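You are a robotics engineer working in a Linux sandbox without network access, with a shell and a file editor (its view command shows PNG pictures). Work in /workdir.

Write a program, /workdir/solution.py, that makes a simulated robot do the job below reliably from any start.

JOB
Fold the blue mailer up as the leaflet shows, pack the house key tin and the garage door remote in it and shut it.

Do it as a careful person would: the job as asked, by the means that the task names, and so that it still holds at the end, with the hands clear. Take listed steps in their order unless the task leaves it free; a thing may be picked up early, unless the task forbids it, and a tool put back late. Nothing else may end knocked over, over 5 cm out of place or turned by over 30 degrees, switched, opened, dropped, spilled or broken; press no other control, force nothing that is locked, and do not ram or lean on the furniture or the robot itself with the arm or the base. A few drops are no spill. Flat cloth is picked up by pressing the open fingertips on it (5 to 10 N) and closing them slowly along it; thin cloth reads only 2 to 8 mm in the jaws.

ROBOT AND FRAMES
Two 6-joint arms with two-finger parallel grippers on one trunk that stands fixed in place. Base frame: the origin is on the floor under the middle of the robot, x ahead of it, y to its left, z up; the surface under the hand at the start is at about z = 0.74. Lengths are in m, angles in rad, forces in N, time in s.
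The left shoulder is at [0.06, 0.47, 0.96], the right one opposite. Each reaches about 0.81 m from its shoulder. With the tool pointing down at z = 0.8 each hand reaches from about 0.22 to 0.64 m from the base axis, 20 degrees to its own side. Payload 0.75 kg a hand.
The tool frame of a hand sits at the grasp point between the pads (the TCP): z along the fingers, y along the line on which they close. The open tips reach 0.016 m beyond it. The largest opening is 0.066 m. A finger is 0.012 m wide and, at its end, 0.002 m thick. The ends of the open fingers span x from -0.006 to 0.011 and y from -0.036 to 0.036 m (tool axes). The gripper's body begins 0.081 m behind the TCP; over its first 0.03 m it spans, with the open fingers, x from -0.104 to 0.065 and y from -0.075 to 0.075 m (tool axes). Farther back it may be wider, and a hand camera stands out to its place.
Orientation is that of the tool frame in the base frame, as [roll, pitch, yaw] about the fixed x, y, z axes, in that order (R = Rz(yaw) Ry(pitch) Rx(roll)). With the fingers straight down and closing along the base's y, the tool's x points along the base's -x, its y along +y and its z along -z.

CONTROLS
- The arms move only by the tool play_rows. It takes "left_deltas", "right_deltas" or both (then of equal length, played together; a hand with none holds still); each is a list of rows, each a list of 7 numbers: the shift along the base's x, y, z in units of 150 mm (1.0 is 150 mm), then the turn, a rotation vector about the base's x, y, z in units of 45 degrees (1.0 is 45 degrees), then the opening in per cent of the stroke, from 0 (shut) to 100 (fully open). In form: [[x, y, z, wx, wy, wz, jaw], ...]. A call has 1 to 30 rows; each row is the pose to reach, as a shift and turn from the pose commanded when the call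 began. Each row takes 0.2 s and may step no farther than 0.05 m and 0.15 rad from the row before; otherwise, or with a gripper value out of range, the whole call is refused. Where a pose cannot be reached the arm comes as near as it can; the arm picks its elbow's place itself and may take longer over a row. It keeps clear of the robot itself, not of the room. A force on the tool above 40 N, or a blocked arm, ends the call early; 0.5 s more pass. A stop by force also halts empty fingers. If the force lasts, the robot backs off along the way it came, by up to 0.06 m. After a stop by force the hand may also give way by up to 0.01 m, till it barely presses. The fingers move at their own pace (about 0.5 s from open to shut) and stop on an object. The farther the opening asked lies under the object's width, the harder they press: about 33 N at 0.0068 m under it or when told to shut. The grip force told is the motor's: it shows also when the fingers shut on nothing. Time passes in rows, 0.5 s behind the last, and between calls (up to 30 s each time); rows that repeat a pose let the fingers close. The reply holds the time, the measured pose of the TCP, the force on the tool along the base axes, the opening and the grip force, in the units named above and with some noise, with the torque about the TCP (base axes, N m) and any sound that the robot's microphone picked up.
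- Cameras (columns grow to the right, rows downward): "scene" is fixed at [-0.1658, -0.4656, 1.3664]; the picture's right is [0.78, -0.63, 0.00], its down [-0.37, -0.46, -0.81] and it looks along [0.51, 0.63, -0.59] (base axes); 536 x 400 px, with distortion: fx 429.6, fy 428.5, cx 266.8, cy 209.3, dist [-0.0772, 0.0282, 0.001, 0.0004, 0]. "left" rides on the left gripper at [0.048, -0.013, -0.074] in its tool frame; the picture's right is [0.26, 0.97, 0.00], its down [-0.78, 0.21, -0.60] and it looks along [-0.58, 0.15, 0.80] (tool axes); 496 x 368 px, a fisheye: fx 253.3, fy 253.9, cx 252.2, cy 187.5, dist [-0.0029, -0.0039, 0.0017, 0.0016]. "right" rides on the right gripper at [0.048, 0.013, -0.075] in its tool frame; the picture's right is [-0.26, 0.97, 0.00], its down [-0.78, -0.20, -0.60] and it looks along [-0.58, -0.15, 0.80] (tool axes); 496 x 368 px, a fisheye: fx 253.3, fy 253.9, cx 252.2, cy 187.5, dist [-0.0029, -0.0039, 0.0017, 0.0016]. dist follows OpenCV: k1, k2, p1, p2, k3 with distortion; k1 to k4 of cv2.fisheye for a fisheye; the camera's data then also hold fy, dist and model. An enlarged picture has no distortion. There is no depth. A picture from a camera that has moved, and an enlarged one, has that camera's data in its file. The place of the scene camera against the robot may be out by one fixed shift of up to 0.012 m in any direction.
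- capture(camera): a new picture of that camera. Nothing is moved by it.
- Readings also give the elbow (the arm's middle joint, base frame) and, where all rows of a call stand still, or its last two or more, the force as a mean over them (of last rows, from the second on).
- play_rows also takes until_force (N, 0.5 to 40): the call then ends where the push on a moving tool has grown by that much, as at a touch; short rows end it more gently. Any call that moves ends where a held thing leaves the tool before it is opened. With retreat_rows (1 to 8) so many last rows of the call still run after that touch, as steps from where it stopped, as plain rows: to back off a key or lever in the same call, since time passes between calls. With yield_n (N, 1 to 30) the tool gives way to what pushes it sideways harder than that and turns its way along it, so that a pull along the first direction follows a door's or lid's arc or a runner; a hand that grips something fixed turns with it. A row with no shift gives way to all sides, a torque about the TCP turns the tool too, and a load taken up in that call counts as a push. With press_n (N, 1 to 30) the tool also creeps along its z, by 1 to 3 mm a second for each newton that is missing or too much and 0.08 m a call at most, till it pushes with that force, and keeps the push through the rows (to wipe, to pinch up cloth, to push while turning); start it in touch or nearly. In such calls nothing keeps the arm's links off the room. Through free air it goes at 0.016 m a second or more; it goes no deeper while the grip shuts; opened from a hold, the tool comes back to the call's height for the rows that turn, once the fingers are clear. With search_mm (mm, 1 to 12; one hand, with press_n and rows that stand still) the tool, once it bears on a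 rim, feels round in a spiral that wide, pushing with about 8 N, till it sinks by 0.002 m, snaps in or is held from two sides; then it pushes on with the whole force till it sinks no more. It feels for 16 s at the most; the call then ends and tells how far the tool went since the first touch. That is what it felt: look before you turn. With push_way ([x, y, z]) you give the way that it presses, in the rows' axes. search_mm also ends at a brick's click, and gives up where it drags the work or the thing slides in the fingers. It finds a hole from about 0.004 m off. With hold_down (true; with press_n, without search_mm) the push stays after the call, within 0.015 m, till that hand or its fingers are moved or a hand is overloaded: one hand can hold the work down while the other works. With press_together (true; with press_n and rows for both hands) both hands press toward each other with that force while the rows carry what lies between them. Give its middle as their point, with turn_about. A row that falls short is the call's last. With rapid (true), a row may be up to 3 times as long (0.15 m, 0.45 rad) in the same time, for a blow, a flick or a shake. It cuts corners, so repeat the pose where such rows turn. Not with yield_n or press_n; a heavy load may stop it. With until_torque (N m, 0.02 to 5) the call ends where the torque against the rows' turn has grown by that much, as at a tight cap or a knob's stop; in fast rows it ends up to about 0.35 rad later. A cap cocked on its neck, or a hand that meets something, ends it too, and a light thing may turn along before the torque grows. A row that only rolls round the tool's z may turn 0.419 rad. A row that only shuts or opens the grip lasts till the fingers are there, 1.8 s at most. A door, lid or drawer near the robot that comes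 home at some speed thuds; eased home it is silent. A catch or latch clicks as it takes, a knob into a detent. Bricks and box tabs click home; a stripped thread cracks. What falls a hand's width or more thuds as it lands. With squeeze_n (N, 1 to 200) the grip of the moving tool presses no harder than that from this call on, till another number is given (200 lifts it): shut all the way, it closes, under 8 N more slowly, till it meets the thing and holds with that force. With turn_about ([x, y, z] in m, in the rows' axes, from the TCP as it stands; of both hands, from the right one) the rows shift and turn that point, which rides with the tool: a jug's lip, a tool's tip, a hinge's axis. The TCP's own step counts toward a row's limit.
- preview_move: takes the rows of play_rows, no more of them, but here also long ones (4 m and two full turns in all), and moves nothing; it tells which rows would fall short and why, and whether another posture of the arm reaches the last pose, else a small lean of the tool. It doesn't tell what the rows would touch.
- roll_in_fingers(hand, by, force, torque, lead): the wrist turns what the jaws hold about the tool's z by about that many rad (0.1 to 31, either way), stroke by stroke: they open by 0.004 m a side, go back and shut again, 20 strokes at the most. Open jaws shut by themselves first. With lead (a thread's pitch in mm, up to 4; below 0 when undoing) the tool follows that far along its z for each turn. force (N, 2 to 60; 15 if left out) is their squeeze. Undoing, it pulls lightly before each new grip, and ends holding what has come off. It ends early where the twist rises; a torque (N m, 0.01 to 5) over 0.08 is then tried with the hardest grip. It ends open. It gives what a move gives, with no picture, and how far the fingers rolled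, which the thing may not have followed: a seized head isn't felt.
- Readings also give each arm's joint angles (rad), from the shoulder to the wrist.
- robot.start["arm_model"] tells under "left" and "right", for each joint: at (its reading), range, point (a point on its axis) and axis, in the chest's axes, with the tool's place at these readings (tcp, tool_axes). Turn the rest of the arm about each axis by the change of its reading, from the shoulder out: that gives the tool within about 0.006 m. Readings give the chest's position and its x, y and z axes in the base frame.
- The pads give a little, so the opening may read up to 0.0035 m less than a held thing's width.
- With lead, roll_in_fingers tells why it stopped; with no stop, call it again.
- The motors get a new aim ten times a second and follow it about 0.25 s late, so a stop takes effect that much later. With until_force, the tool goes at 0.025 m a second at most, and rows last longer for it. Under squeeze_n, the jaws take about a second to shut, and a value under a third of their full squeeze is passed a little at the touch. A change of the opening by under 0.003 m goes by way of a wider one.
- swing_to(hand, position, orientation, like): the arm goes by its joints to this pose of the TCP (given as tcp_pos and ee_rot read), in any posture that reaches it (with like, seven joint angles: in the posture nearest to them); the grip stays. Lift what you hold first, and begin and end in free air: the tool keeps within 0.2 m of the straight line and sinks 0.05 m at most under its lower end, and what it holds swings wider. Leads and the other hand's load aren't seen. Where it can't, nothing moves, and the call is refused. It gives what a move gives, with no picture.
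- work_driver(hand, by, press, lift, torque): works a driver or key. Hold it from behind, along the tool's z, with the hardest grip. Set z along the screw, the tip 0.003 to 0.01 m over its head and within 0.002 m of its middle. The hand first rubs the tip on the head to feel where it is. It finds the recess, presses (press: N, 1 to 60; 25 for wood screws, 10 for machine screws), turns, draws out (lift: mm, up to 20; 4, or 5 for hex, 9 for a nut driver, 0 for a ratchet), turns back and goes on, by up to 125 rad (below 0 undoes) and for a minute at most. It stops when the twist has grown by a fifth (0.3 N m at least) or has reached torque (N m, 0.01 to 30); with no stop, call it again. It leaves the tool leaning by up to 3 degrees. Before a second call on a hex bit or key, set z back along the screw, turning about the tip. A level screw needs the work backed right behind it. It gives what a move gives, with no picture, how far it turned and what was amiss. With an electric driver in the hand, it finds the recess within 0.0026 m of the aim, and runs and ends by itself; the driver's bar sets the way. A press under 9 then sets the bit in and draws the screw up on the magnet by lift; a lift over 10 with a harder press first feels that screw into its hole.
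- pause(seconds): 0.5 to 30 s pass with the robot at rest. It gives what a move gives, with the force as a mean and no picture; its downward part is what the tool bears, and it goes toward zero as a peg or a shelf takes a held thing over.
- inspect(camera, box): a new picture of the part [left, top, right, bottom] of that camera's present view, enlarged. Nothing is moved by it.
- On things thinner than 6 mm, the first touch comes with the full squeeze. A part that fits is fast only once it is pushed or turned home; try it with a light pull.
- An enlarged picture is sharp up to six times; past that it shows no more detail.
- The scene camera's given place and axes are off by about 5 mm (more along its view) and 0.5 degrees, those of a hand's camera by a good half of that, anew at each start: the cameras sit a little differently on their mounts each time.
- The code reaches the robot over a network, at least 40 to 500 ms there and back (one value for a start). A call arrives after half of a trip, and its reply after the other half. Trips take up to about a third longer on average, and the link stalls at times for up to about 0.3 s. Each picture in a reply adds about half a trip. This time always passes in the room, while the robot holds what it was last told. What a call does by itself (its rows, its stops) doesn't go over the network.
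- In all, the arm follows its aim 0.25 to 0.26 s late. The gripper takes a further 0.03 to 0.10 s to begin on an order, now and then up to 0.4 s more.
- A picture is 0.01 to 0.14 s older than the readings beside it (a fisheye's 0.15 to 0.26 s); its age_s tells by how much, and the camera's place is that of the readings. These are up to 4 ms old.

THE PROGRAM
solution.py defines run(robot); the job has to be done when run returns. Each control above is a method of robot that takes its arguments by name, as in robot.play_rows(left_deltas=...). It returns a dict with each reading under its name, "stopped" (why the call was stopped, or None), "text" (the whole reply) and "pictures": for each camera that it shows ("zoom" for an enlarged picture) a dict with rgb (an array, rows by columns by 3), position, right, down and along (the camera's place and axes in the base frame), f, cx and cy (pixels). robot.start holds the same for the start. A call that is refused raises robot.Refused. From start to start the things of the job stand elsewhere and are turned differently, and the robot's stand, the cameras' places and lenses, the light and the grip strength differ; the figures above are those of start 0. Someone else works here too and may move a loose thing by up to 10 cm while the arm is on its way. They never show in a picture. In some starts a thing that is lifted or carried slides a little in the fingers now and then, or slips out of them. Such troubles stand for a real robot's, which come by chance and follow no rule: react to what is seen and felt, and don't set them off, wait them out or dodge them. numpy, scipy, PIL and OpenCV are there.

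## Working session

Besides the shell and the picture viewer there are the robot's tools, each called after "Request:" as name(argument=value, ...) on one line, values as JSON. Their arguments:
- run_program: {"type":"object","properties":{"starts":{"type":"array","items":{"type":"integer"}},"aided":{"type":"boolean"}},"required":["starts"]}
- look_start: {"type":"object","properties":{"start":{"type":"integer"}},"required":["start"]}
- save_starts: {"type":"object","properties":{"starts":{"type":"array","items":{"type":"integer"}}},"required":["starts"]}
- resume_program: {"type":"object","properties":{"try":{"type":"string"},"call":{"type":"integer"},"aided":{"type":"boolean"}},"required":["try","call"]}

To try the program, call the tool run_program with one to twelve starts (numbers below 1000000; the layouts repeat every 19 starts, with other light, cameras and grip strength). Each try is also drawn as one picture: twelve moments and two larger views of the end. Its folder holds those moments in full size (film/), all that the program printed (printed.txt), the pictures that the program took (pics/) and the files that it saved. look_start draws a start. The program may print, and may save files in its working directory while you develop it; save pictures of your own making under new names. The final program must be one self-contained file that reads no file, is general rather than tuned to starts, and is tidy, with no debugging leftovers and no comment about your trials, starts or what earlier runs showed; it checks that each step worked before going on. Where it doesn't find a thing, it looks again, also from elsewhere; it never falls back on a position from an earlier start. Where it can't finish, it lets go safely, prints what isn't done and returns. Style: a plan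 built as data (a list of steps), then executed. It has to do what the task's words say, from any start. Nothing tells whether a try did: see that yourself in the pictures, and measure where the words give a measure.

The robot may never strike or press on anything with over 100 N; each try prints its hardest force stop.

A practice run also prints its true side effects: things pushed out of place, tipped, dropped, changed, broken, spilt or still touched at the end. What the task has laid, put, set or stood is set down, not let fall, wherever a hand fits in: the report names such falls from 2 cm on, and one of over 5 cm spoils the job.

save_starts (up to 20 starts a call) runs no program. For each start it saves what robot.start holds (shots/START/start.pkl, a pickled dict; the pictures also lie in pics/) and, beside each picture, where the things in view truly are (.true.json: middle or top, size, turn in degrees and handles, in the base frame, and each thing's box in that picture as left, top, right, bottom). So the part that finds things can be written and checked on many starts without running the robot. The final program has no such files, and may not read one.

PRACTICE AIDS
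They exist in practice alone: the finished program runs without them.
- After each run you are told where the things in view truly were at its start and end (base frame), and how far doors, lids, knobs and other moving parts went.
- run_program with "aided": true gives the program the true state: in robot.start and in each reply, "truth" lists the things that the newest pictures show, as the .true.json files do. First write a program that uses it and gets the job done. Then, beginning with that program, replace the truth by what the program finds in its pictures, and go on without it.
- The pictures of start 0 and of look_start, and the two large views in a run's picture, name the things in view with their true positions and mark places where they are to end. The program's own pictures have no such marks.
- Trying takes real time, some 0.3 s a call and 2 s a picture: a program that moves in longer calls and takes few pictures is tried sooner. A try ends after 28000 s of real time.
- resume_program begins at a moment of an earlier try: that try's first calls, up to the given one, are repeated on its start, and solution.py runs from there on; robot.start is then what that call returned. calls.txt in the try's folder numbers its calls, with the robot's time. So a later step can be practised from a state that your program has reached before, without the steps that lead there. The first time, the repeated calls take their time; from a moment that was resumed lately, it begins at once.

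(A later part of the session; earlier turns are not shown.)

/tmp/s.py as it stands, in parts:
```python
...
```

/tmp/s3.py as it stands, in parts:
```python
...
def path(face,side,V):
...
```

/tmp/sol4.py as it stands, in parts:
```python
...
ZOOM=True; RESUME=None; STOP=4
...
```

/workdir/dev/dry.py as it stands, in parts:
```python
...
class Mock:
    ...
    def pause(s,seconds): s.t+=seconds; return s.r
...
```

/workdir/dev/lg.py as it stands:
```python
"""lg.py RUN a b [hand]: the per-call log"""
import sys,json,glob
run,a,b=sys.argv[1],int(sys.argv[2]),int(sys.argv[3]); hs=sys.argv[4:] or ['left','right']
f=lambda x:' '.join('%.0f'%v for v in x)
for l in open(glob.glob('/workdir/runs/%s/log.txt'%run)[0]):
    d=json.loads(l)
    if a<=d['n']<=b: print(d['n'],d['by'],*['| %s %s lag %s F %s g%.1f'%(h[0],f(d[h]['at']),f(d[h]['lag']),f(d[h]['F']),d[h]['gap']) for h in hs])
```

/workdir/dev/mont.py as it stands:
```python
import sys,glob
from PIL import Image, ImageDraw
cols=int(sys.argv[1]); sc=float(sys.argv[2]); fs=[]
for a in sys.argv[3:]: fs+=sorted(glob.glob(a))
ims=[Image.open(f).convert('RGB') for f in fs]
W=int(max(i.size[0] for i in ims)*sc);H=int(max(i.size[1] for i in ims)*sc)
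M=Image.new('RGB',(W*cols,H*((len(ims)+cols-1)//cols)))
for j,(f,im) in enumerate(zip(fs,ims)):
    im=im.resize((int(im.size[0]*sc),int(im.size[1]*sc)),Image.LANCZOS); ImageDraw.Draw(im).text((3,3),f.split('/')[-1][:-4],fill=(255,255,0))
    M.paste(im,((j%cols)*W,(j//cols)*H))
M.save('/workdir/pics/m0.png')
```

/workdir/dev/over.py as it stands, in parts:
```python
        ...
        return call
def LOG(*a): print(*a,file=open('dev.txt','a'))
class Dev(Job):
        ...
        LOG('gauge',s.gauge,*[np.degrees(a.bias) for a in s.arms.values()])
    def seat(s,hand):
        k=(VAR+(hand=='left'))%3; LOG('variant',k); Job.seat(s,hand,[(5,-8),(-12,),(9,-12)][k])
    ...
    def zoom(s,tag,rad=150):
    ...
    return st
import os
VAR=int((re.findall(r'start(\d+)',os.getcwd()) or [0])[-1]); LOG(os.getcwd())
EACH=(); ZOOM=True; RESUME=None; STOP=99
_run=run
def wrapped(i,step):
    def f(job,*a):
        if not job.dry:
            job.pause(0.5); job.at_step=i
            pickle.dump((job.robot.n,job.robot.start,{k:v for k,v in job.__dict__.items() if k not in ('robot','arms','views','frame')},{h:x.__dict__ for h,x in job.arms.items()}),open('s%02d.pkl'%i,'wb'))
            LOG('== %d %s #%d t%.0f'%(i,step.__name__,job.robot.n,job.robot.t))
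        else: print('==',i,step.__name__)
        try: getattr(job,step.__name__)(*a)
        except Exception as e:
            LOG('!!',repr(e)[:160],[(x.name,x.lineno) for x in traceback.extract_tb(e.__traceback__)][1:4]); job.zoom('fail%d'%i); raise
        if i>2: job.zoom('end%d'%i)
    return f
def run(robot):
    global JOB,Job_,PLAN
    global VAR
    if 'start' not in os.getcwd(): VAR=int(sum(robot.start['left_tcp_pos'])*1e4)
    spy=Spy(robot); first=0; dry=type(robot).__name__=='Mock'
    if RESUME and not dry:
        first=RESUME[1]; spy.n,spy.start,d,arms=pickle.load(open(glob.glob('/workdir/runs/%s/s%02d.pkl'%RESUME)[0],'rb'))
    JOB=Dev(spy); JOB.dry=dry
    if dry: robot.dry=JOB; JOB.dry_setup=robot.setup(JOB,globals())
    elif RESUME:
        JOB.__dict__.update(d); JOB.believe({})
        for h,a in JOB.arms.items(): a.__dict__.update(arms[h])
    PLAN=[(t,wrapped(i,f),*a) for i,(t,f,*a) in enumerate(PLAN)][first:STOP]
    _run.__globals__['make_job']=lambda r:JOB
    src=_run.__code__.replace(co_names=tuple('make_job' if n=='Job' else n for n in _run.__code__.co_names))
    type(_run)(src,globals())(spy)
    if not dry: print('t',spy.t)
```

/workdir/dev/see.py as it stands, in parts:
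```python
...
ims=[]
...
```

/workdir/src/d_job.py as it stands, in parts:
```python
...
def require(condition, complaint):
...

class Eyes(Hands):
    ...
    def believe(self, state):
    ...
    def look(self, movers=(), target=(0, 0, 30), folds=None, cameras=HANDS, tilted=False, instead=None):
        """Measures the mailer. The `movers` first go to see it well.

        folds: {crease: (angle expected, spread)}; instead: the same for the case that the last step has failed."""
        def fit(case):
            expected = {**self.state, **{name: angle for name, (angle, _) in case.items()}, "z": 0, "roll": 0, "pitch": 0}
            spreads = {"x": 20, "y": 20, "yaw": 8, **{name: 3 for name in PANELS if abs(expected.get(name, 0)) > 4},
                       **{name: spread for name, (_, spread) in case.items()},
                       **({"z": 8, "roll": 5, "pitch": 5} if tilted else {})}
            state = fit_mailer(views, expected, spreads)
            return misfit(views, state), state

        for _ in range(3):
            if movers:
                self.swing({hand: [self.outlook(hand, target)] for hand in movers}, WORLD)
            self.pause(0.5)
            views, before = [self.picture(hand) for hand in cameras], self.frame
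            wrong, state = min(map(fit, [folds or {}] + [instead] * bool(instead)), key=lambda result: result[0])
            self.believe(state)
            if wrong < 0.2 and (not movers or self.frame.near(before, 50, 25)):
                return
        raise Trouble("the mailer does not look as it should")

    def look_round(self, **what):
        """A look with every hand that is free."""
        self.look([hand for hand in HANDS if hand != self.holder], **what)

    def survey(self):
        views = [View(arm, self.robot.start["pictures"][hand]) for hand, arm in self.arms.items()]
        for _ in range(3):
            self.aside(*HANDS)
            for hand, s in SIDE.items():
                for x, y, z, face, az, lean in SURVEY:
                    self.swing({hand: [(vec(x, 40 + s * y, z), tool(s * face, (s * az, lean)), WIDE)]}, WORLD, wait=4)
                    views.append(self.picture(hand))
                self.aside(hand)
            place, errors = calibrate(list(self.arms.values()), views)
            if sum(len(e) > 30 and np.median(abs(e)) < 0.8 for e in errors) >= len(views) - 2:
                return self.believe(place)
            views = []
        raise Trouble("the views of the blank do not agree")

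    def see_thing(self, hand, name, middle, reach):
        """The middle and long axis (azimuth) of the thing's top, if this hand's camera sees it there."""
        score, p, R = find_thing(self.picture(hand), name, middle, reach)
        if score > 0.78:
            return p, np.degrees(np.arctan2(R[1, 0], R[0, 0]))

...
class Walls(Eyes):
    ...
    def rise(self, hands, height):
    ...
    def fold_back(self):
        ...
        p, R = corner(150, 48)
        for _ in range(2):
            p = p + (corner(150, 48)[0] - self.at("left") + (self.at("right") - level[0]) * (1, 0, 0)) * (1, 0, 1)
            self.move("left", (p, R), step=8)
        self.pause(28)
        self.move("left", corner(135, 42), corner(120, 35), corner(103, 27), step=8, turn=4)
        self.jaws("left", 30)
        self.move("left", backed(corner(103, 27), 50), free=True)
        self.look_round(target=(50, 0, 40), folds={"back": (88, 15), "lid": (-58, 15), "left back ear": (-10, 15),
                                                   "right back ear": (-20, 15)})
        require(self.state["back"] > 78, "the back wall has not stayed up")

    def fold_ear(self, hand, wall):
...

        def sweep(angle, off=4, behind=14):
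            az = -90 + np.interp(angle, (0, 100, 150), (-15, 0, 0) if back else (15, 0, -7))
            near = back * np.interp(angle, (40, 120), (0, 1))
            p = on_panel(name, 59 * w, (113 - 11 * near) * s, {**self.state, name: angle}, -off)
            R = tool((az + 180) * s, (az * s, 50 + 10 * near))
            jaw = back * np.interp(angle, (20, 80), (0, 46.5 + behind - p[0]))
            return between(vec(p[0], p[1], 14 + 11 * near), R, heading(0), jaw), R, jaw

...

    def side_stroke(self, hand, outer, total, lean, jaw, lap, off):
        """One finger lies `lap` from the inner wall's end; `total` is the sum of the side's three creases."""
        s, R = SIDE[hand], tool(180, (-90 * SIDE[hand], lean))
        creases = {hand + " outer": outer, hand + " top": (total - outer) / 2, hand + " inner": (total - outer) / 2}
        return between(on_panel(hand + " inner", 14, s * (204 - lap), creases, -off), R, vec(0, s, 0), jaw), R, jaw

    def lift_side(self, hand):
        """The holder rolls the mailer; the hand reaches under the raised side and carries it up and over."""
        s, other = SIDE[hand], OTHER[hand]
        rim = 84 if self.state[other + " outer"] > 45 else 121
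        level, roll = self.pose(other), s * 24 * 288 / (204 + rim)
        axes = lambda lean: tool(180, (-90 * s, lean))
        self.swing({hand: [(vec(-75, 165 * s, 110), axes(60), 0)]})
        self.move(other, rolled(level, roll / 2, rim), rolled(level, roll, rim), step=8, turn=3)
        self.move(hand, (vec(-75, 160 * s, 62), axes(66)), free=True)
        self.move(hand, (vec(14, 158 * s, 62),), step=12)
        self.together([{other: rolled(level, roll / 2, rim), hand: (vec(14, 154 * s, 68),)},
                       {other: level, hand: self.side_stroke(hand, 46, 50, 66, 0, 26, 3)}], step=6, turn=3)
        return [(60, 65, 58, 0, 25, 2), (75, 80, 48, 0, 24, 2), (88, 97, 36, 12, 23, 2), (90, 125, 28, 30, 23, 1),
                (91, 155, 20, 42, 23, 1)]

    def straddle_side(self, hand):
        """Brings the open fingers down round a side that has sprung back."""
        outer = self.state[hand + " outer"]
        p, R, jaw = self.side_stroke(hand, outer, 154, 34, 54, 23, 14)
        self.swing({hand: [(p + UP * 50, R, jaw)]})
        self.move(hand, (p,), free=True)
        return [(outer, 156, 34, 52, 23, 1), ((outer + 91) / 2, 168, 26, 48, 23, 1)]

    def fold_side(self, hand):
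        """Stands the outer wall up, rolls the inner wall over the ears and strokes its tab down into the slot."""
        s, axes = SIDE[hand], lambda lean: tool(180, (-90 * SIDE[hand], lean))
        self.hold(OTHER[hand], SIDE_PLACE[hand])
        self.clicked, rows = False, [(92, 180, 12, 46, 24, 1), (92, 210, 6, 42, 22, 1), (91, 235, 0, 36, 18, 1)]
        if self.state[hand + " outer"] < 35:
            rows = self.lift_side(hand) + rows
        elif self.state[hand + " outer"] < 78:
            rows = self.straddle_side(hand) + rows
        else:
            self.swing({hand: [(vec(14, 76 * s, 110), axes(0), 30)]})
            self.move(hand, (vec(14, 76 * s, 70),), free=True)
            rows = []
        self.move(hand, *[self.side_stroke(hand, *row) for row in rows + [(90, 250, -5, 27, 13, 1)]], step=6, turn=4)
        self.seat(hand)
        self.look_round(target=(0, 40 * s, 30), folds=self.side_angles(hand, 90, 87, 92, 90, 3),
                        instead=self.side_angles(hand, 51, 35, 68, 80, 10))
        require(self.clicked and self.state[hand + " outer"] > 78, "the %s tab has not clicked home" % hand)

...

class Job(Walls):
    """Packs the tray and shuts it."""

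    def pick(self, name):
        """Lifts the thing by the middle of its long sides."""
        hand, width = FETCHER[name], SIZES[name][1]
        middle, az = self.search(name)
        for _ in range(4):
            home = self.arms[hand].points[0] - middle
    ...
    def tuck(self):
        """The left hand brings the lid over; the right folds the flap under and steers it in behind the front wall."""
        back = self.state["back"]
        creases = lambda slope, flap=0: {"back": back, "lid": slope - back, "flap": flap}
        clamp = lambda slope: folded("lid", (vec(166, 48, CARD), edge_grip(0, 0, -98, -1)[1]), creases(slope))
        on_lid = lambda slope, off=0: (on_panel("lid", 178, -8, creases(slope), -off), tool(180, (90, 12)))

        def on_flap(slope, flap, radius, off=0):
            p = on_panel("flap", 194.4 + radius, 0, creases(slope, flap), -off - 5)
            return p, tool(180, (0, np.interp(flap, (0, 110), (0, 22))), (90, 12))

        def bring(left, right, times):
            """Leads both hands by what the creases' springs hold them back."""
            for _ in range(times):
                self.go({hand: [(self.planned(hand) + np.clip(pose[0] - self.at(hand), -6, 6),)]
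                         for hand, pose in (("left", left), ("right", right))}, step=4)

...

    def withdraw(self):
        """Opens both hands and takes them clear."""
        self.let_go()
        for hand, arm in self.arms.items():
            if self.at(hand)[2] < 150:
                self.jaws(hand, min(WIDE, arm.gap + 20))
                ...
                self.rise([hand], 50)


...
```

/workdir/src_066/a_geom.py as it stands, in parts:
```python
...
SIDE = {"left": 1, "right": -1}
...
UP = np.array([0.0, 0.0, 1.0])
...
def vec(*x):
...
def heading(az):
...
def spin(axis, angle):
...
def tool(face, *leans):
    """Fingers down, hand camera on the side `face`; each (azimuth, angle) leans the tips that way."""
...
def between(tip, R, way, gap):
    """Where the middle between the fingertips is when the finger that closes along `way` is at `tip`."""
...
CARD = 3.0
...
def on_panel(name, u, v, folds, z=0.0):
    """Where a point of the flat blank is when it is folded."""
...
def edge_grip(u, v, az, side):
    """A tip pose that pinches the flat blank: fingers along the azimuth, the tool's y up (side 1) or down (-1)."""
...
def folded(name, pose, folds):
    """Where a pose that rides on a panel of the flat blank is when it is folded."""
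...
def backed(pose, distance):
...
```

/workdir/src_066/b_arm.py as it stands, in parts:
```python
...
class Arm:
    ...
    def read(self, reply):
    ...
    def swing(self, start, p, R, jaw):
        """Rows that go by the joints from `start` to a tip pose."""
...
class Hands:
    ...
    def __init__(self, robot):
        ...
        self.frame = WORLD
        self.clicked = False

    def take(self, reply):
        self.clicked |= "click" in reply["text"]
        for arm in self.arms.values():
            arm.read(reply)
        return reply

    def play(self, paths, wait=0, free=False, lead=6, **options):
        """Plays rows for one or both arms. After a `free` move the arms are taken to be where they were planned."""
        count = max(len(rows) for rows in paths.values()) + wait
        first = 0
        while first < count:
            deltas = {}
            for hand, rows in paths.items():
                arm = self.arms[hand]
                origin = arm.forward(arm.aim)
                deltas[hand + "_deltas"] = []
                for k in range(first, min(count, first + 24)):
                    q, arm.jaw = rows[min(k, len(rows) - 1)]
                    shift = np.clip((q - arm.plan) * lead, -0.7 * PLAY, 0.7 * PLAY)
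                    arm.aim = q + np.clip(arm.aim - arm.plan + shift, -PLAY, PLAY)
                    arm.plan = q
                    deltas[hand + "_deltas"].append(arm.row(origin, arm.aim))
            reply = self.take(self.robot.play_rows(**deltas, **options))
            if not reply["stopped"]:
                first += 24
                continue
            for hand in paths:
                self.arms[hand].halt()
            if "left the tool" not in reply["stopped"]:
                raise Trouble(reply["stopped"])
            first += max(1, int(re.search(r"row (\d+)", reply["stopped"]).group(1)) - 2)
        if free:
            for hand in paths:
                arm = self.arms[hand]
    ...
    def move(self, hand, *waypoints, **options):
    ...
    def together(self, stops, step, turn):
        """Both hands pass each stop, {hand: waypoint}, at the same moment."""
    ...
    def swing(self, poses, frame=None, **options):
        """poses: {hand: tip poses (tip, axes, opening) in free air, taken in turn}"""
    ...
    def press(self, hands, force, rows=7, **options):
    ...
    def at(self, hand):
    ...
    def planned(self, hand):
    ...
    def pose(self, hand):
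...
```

```bash
cd /workdir; grep -B1 -A8 "== 5" runs/067_start11/dev.txt | cut -c1-140 | head -24; grep -B2 "== 5" runs/067_start4/dev.txt | head -2| cut -c1-140; python3 dev/lg.py 067_start4 155 164 left; sed -n '/== 1/,/== 3/p' runs/067_start7/dev.txt | cut -c1-140; python3 dev/lg.py 067_start2 290 299 right; python3 dev/lg.py 067_start2 338 345 right; python3 dev/lg.py 067_start4 293 300 right; python3 dev/mont.py 3 0.7 runs/067_start4/z1{58,60,62,64}* runs/067_start4/z200* runs/067_start4/z202*
```

```text
#145 TRUE end4 back=88 front=95 lid=-57 RBE=-30
== 5 fold_ear #146 t314
#154 v15 hold m0.01 376 16 -10
#156 TRUE fold_ear front=90 LBE=-30
#160 TRUE fold_ear back=85
#162 TRUE fold_ear back=71 LBE=97
#164 TRUE fold_ear back=93 front=93
!! Trouble('the left back ear is not clamped on its wall') [('fold_ear', 1003), ('require', 715)]
#165 TRUE fail5 
== 5 fold_ear #174 t354
#178 v16 hold m0.02 362 -10 -8
#182 v17 hold m0.02 362 -9 -8
#192 v18 hold m0.01 380 12 -11
#194 TRUE fold_ear back=86 front=90 LBE=53
#200 TRUE fold_ear back=73 LBE=113
#202 TRUE fold_ear back=83 LBE=172 LW=-6
#205 TRUE fold_ear back=77 LBE=103 LW=1
#210 v19 fold_ear m0.01 380 14 -10 back=77 LBE=97(103) LW=3
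#144 v14 fold_back m0.01 355 -7 37 back=89 lid=-58 LBE=-1 RBE=-35
#145 TRUE end4 back=89 front=95 lid=-58 RBE=-32
155 fold_ear | l 81 158 59 lag -2 1 -4 F -6 0 1 g0.0
157 fold_ear | l 79 131 33 lag 3 -0 3 F 0 0 2 g0.0
159 fold_ear | l 70 116 12 lag -1 3 -2 F 2 1 1 g0.0
161 fold_ear | l 41 74 21 lag -4 4 -4 F -5 5 3 g32.4
163 fold_ear | l 50 73 22 lag 7 12 -3 F -1 9 2 g1.8
== 1 clear_away #35 t87
#37 v1 house [496. 294.] ('err', array([ 1., -1.]), -1, 'tilt', 5)
#39 v2 house [495. 294.] ('err', array([ 1., -0.]), -1, 'tilt', 5)
#41 v3 house [494. 294.] ('err', array([-0., -1.]), 0, 'tilt', 5)
#48 v4 held [-0.  0.  6.] ('true', array([ 1., -2.,  3.]), 1)
== 2 clear_away #53 t120
#55 v5 garag [ 463. -236.] ('err', array([2., 0.]), 0, 'tilt', 0)
#57 v6 garag [ 463. -236.] ('err', array([2., 1.]), 0, 'tilt', 0)
#59 v7 garag [ 463. -236.] ('err', array([2., 1.]), 0, 'tilt', 0)
!! Trouble('the garage door remote is not between the fingers') [('clear_away', 1120), ('pick', 1097), ('require', 715)]
#63 TRUE fail2 
== 2 clear_away #70 t145
#72 v8 garag [ 390. -191.] ('err', array([1., 1.]), 1, 'tilt', 0)
#74 v9 garag [ 391. -191.] ('err', array([2., 1.]), 0, 'tilt', 0)
#76 v10 garag [ 390. -191.] ('err', array([2., 1.]), 1, 'tilt', 0)
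#83 v11 held [1. 0. 8.] ('true', array([4., 1., 6.]), 1)
== 3 fold_front #88 t175
290 fold_side | r 12 -74 18 lag -2 -1 -5 F -5 -5 4 g27.3
291 seat | r 16 -80 18 lag 2 -6 -5 F -6 -10 5 g9.1
293 seat | r 15 -79 19 lag 1 -2 -4 F 6 5 2 g10.2
295 seat | r 16 -82 18 lag 2 -2 -3 F -5 -10 5 g11.8
297 seat | r 12 -80 15 lag -2 0 -6 F -5 -5 1 g27.8
299 seat | r 7 -68 76 lag -1 -0 -6 F 1 1 2 g0.1
338 fold_side | r 20 -67 56 lag 6 6 33 F -12 -11 26 g28.7
339 seat | r 25 -74 56 lag 11 -1 33 F -10 -16 29 g7.7
341 seat | r 26 -73 58 lag 12 3 35 F -4 -6 23 g7.3
343 seat | r 25 -73 56 lag 11 7 35 F -5 -5 24 g7.7
345 seat | r 25 -73 57 lag 11 7 36 F -2 -3 0 g27.8
293 fold_side | r 12 -73 19 lag -2 -0 -4 F -5 -4 4 g27.4
294 seat | r 16 -80 19 lag 2 -7 -4 F -4 -9 6 g9.0
296 seat | r 16 -81 20 lag 2 -1 -1 F -5 -8 5 g11.8
298 seat | r 11 -82 14 lag -3 -2 -7 F -5 -5 0 g27.9
300 seat | r 5 -69 75 lag -3 -1 -7 F 0 1 2 g0.0
```

View /workdir/pics/m0.png

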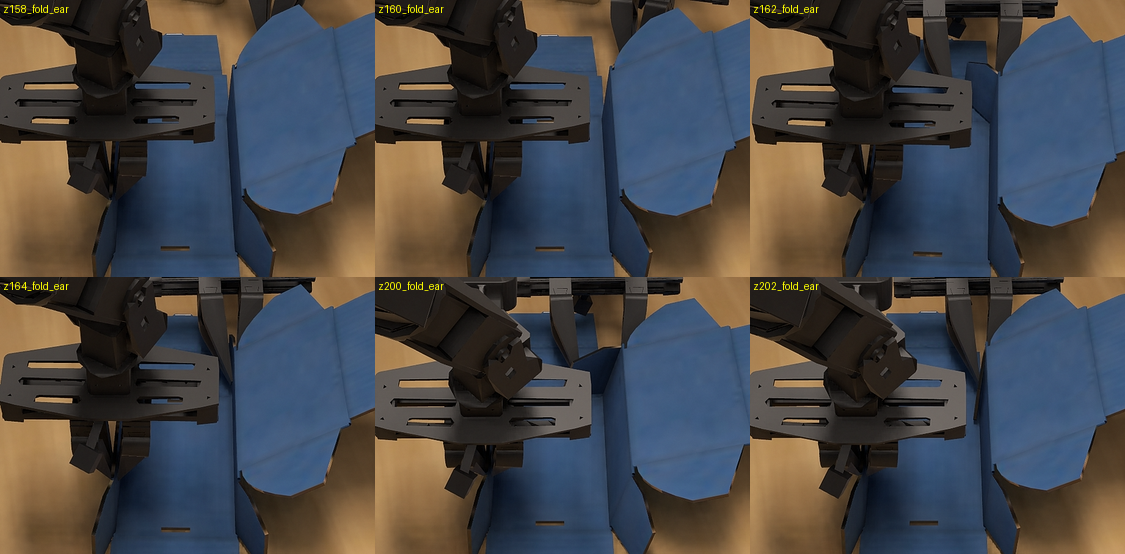

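```bash
cd /workdir; python3 dev/lg.py 067_start4 480 496; python3 dev/mont.py 3 0.8 runs/067_start4/z4{81,87,89,93,95,99}*
```

```text
480 tuck | l 4 48 101 lag 1 0 2 F 2 0 2 g6.1 | r 16 -144 237 lag 1 0 4 F 2 2 -2 g65.8
482 tuck | l 3 48 100 lag 1 0 1 F 2 -0 1 g6.1 | r 16 -143 237 lag 1 1 4 F 0 1 -2 g65.8
484 tuck | l 7 51 99 lag -0 0 -0 F 0 -1 2 g5.7 | r -33 -2 184 lag 1 -2 -5 F -2 -7 -1 g0.3
486 tuck | l 6 51 99 lag -1 0 -0 F 1 1 2 g5.7 | r -34 -0 159 lag -0 -0 1 F -1 1 2 g0.3
488 tuck | l 6 52 94 lag -1 1 -5 F 4 0 -1 g4.5 | r -36 -1 83 lag -7 -1 -0 F -4 -3 3 g0.3
490 tuck | l 8 52 97 lag 4 5 -8 F 8 -1 -6 g4.5 | r -30 2 84 lag -6 1 0 F -5 -6 2 g0.3
492 tuck | l -4 49 90 lag 3 2 2 F 3 -0 1 g4.5 | r -37 -1 64 lag -4 -2 -2 F -1 1 2 g0.3
494 tuck | l -5 49 90 lag 2 2 2 F 1 -0 3 g4.5 | r -66 -1 131 lag -2 -1 -4 F 0 1 -3 g0.3
496 tuck | l -6 48 90 lag 1 2 1 F 4 -0 3 g4.5 | r -66 -0 132 lag -1 0 2 F 0 0 -3 g0.3
```

View /workdir/pics/m0.png

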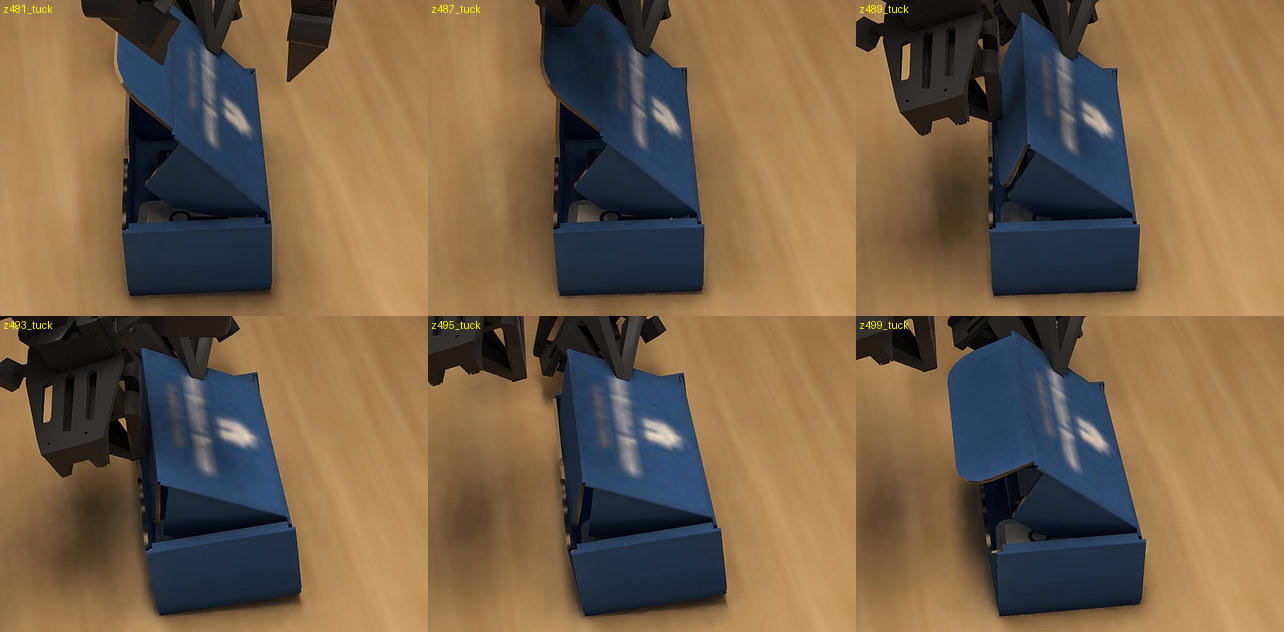

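```bash
cd /workdir; cat dev/views.py; cat > dev/hyp.py <<'E'
import sys; sys.path.insert(0,'/workdir/dev')
from views import *
E
python3 dev/see.py 067_start4 52 58 2>&1 | tail -3
```

```text
import pickle,glob,sys,numpy as np,cv2
exec(''.join(open('/workdir/src/%s.py'%n).read() for n in ('a_geom','b_arm','c_look')))
np.set_printoptions(precision=1,suppress=True,linewidth=200)
def load(f):
    d=pickle.load(open(f,'rb')); st=pickle.load(open(sorted(glob.glob(f.rsplit('/',1)[0]+'/s[0-9]*.pkl'))[0],'rb'))[1]
    arms={h:Arm(h,st) for h in HANDS}
    for h,a in arms.items(): a.bias,a.mount=d['cal'][h]
    V=[]
    for h,q,lens in d['views']:
        arms[h].q=q; V.append(View(arms[h],lens))
    return d,V
```

View /workdir/pics/m0.png

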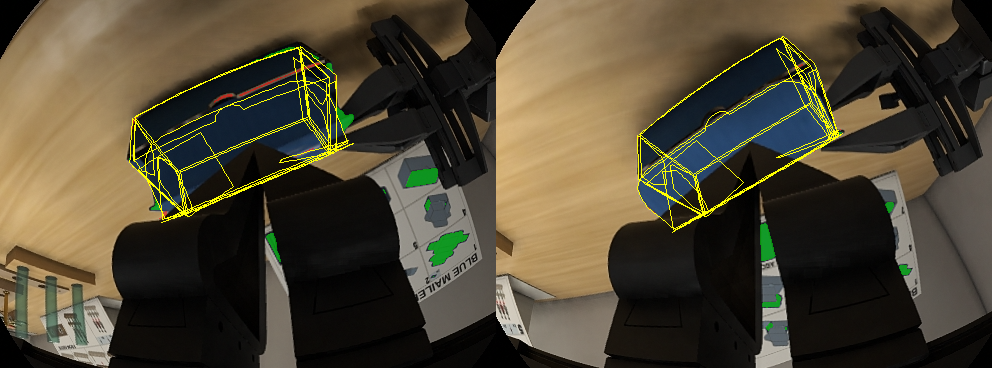

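```bash
cd /workdir
python3 - <<'E'
p='/workdir/src/d_job.py'; s=open(p).read()
def rep(a,b):
    global s
    assert s.count(a)==1,a
    s=s.replace(a,b)
rep('''            wrong, state = min(map(fit, [folds or {}] + [instead] * bool(instead)), key=lambda result: result[0])
''','''            wrong, state = fit(folds or {})
            if instead and (other := fit(instead))[0] < 0.65 * wrong - 0.003:
                wrong, state = other
''')
rep('''"left back ear": (-10, 15),
                                                   "right back ear": (-20, 15)})''','''"left back ear": (-30, 4),
                                                   "right back ear": (-30, 4)})''')
a=s.index('        def sweep(angle, off=4'); b=s.index('    def side_stroke')
s=s[:a]+'''        def sweep(angle, off=4, behind=None):
            az = -90 + np.interp(angle, (0, 100, 150), (-15, 0, 0) if back else (15, 0, -7))
            p = on_panel(name, 59 * w, (105 if back else 113) * s, {**self.state, name: angle}, -off)
            high = back * np.interp(angle, (40, 120), (0, 10))
            R, behind = tool((az + 180) * s, (az * s, 50 + high)), behind or np.interp(angle, (95, 115), (11, 4))
            jaw = back * np.interp(angle, (20, 80), (0, 48 + behind - p[0]))
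            return between(vec(p[0], p[1], 14 + high), R, heading(0), jaw), R, jaw

        first = self.state[name]
        p, R, _ = sweep(first, 22)
        self.swing({hand: [(p - R[:, 2] * 60 + UP * 10, R, 0)]})
        self.move(hand, backed((p, R), 25), free=True)
        self.move(hand, (p,), step=10)
        self.state[wall] = min(self.state[wall], 92)
        self.move(hand, *map(sweep, np.linspace(first + 10, 140 if back else 152, 10)), step=8)
        if back:
            self.move(hand, (vec(42, 60 * s, 25), None, 0), step=4, wait=14)
        way = [sweep(angle, 4, -5) for angle in ((140, 120, 100) if back else (130, 110, 90, 70))]
        self.move(hand, *way, (way[-1][0] + vec(0, 40 * s, 25),), step=10, free=True)
        self.look_round(target=(0, 50 * s, 25), folds={name: (least + 20, 4), wall: (self.state[wall], 6)},
                        instead={name: (30, 30), wall: (self.state[wall], 6)})
        require(self.state[name] > least, "the %s has not stayed in" % name)

'''+s[b:]
rep('''        return [(60, 65, 58, 0, 25, 2), (75, 80, 48, 0, 24, 2), (88, 97, 36, 12, 23, 2), (90, 125, 28, 30, 23, 1),
                (91, 155, 20, 42, 23, 1)]''','''        return [(60, 65, 58, 0, 25, 2), (75, 80, 48, 0, 24, 2), (88, 97, 36, 12, 23, 2), (90, 125, 28, 30, 23, 1),
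                (91, 155, 20, 42, 23, 1), (92, 180, 12, 46, 24, 1), (92, 210, 7, 42, 22, 1), (91, 235, 5, 36, 18, 1)]''')
rep('''self.side_stroke(hand, outer, 154, 34, 54, 23, 14)''','''self.side_stroke(hand, outer, 154, 45, 58, 23, 14)''')
rep('''[(outer, 156, 34, 52, 23, 1), ((outer + 91) / 2, 168, 26, 48, 23, 1)]''','''[(outer, 156, 45, 56, 23, 1), ((outer + 91) / 2, 168, 42, 52, 23, 1), (91, 180, 38, 52, 23, 1),
                (91, 210, 24, 43, 22, 1), (91, 235, 12, 34, 18, 1)]''')
a=s.index('        self.clicked, rows = False'); b=s.index('class Job(Walls)')
s=s[:a]+'''        self.clicked = False
        if self.state[hand + " outer"] < 78:
            rows = self.lift_side(hand) if self.state[hand + " outer"] < 35 else self.straddle_side(hand)
            self.move(hand, *[self.side_stroke(hand, *row) for row in rows + [(90, 250, 5, 27, 13, 1)]], step=6, turn=4)
            self.seat(hand)
        else:
            self.swing({hand: [(vec(8, 68 * s, 110), axes(55), 0)]})
        self.move(hand, (vec(8, 68 * s, 82), axes(55), 0), free=True)
        self.move(hand, (vec(8, 66 * s, 66),), step=8)
        self.press([hand], 12, rows=9)
        self.move(hand, (vec(14, 100 * s, 110),), free=True)
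        self.look_round(target=(0, 40 * s, 30), folds=self.side_angles(hand, 90, 90, 90, 90, 3),
                        instead=None if self.clicked else self.side_angles(hand, 51, 38, 70, 88, 10))
        require(self.clicked, "the %s tab has not clicked home" % hand)

    def side_angles(self, hand, outer, top, inner, ears, spread):
        angles = {"outer": outer, "inner": inner, "front ear": ears, "back ear": ears}
        return {hand + " top": (top, 3), **{hand + " " + part: (angle, spread) for part, angle in angles.items()}}

    def seat(self, hand):
        """Clamps the doubled side and rocks it, so that the inner finger works the tab down into its slot."""
        s, axes = SIDE[hand], lambda lean: tool(180, (-90 * SIDE[hand], lean))
        z = self.planned(hand)[2]
        for _ in range(3):
            self.move(hand, (vec(14, 78 * s, z), axes(5), 0), wait=3)
            self.move(hand, (vec(14, 80 * s, z - 2), axes(-12)), turn=2, wait=1)
            if self.clicked:
                break
            self.move(hand, (None, None, 14), wait=2)
            self.move(hand, (vec(14, 78 * s, z), axes(5)), turn=3)
        self.move(hand, (None, None, 28), wait=2)
        self.move(hand, (vec(14, 79 * s, 80), axes(6)), free=True)


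'''+s[b:]
a=s.index('        def bring(left, right, times)'); b=s.index('    def withdraw')
s=s[:a]+'''        for _ in range(3):
            self.move("left", *map(clamp, np.linspace(back + self.state["lid"], 138, 6)[1:]), step=8, turn=4)
            self.look(cameras=["right"], folds={"lid": (138 - back, 4)})
            p, R = on_flap(138, self.state["flap"], 38, 12)
            self.swing({"right": [(p + UP * 30, R, 0)]})
            self.move("right", (p,), free=True)
            self.move("right", *[on_flap(138, flap, 37) for flap in np.linspace(self.state["flap"], 124, 9)], step=6)
            lead = np.clip(on_flap(138, 124, 37)[0] - self.at("right"), -6, 6)
            self.together([{"left": clamp(slope, down), "right": (p + lead, R)} for slope, flap, radius, down in (
                (138, 124, 37, 0), (144, 122, 36, 2), (150, 119, 34, 4), (158, 114, 30, 5))
                for p, R in [on_flap(slope, flap, radius)]], step=4, turn=2)
            p = on_flap(158, 95, 30)[0]
            self.move("right", (p,), (p + vec(-15, 0, 65),), step=10, free=True)
            self.look(["right"], target=(-20, 0, 60), folds={"lid": (156 - back, 4), "flap": (102, 3)},
                      instead={"lid": (150 - back, 4), "flap": (58, 8)})
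            if self.state["flap"] > 85:
                break
        require(self.state["flap"] > 85, "the flap has not gone in")
        slope = back + self.state["lid"]
        self.swing({"right": [(*on_lid(slope, 40), 0)]})
        self.move("right", on_lid(slope, 20), free=True)
        self.move("right", on_lid(slope, -1), step=8)
        p, R = self.pose("left")
        up = on_lid(slope, 1)[0] - on_lid(slope)[0]
        self.move("left", (p + up * 3, R, 16), wait=2)
        self.move("left", (p + up * 3 - R[:, 2] * 60,), (p + up * 20 - R[:, 2] * 70,), step=8, free=True)
        self.move("right", *map(on_lid, np.linspace(slope, 178, 5)[1:]), step=4)
        self.believe({**creases(180, 90), "left wing": 103})
        self.press(["right"], 8, rows=9, hold_down=True)
        self.pause(20)
        self.rise(["right"], 70)
        self.look(["right"], cameras=["right"], folds={"lid": (180 - back, 10)})
        require(self.state["back"] + self.state["lid"] > 173, "the lid does not stay shut")

'''+s[b:]
rep('''        clamp = lambda slope: folded("lid", (vec(166, 48, CARD), edge_grip(0, 0, -98, -1)[1]), creases(slope))''',
'''        clamp = lambda slope, down=0: folded("lid", (vec(166, 48, CARD + down), edge_grip(0, 0, -98, -1)[1]), creases(slope))''')
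open(p,'w').write(s)
p='/workdir/dev/over.py'; s=open(p).read()
a=s.index('    def seat(s,hand)'); b=s.index('    def see_thing(')
s=s[:a]+s[b:]
a=s.index('import os\nVAR'); b=s.index('EACH=(); ZOOM')
s=s[:a]+"import os\nVAR=int((re.findall(r'start(\\d+)',os.getcwd()) or [0])[-1])\n"+s[b:]
rep("    global VAR\n    if 'start' not in os.getcwd(): VAR=int(sum(robot.start['left_tcp_pos'])*1e4)\n","")
rep("        if i>2: job.zoom('end%d'%i)","        if i in ENDS: job.zoom('end%d'%i)")
rep("EACH=(); ZOOM","ENDS=(4,5,7,9,10,13,14); ONCE=(14,); EACH=(); ZOOM")
rep("job.zoom('fail%d'%i); raise","job.zoom('fail%d'%i)\n            if i in ONCE and not job.dry: job.withdraw(); raise Stop()\n            raise")
rep("def LOG(*a)","class Stop(Exception): pass\ndef LOG(*a)")
rep("    type(_run)(src,globals())(spy)","    try: type(_run)(src,globals())(spy)\n    except Stop: pass")
open(p,'w').write(s)
E
./mk "EACH=('tuck','seat')" TRIES=2; python3 dev/dry.py 80 2>&1 | cut -c1-220 | tail -30; rm -f dev.txt
```

```text
#164 seat:1070 (10 rows)  l.d405/r.wrist=-2@9
#165 seat:1073 (3 rows)  l.d405/r.wrist=-2@1
#166 seat:1074 (6 rows)  l.d405/r.wrist=-3@1
#168 seat:1070 (10 rows)  l.d405/r.wrist=-2@9
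#169 seat:1073 (3 rows)  l.d405/r.wrist=-2@1
#170 seat:1074 (6 rows)  l.d405/r.wrist=-3@1
#172 seat:1070 (10 rows)  l.d405/r.wrist=-2@9
#173 seat:1073 (3 rows)  l.d405/r.wrist=-2@1
#174 seat:1074 (6 rows)  l.d405/r.wrist=-3@1
== 10 fold_side
#201 seat:1070 (10 rows)  l.wrist/r.d405=-2@9
#202 seat:1073 (3 rows)  l.wrist/r.d405=-2@1
#203 seat:1074 (6 rows)  l.wrist/r.d405=-3@1
#205 seat:1070 (10 rows)  l.wrist/r.d405=-2@9
#206 seat:1073 (3 rows)  l.wrist/r.d405=-2@1
#207 seat:1074 (6 rows)  l.wrist/r.d405=-3@1
#209 seat:1070 (10 rows)  l.wrist/r.d405=-2@9
#210 seat:1073 (3 rows)  l.wrist/r.d405=-2@1
#211 seat:1074 (6 rows)  l.wrist/r.d405=-3@1
== 11 pack
== 12 pack
== 13 fold_wings
flip [  8.  30.   0. 110. -98. -86.  48.]
== 14 tuck
#296 tuck:1243 (19 rows)  r.bar/flap=3@19
#297 tuck:1245 (12 rows)  l.bar/table=3@12 r.bar/flap=-1@11 r.wrist/flap=4@12
#298 tuck:1249 (9 rows)  r.bar/flap=0@1 r.wrist/flap=3@1
#303 tuck:1261 (3 rows)  l.bar/table=3@1
#304 tuck:1262 (11 rows)  l.bar/table=1@1
time 703 s, 308 calls
```

```bash
cd /workdir; python3 - <<'E'
p='/workdir/src/d_job.py'; s=open(p).read()
a=s.index('    def side_stroke'); b=s.index('class Job(Walls)')
t=s[a:b].replace('vec(14, ','vec(17, ').replace('" inner", 14, ','" inner", 17, ')
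s=s[:a]+t+s[b:]
old='''        clamp = lambda slope, down=0: folded("lid", (vec(166, 48, CARD + down), edge_grip(0, 0, -98, -1)[1]), creases(slope))'''
assert old in s
s=s.replace(old,'''        clamp = lambda slope, down=0: folded(
            "lid", (vec(166, 48, CARD + down), spin((1, 0, 0), -down) @ edge_grip(0, 0, -98, -1)[1]), creases(slope))''')
open(p,'w').write(s)
E
./mk "EACH=('tuck','seat')" TRIES=2; python3 dev/dry.py 160 2>&1 | cut -c1-220 | tail -14; rm -f dev.txt
```

```text
#206 seat:1073 (3 rows)  l.wrist/r.d405=1@1
#207 seat:1074 (6 rows)  l.d405/flap=3@1 l.wrist/r.d405=0@1
#209 seat:1070 (10 rows)  l.wrist/r.d405=1@9
#210 seat:1073 (3 rows)  l.wrist/r.d405=1@1
#211 seat:1074 (6 rows)  l.d405/flap=3@1 l.wrist/r.d405=0@1
== 11 pack
== 12 pack
== 13 fold_wings
flip [  8.  30.   0. 110. -98. -86.  48.]
== 14 tuck
#296 tuck:1244 (19 rows)  r.bar/flap=3@19
#297 tuck:1246 (15 rows)  r.bar/flap=-1@13 r.wrist/flap=4@15
#298 tuck:1250 (9 rows)  r.bar/flap=0@1 r.wrist/flap=3@1
time 703 s, 308 calls
```

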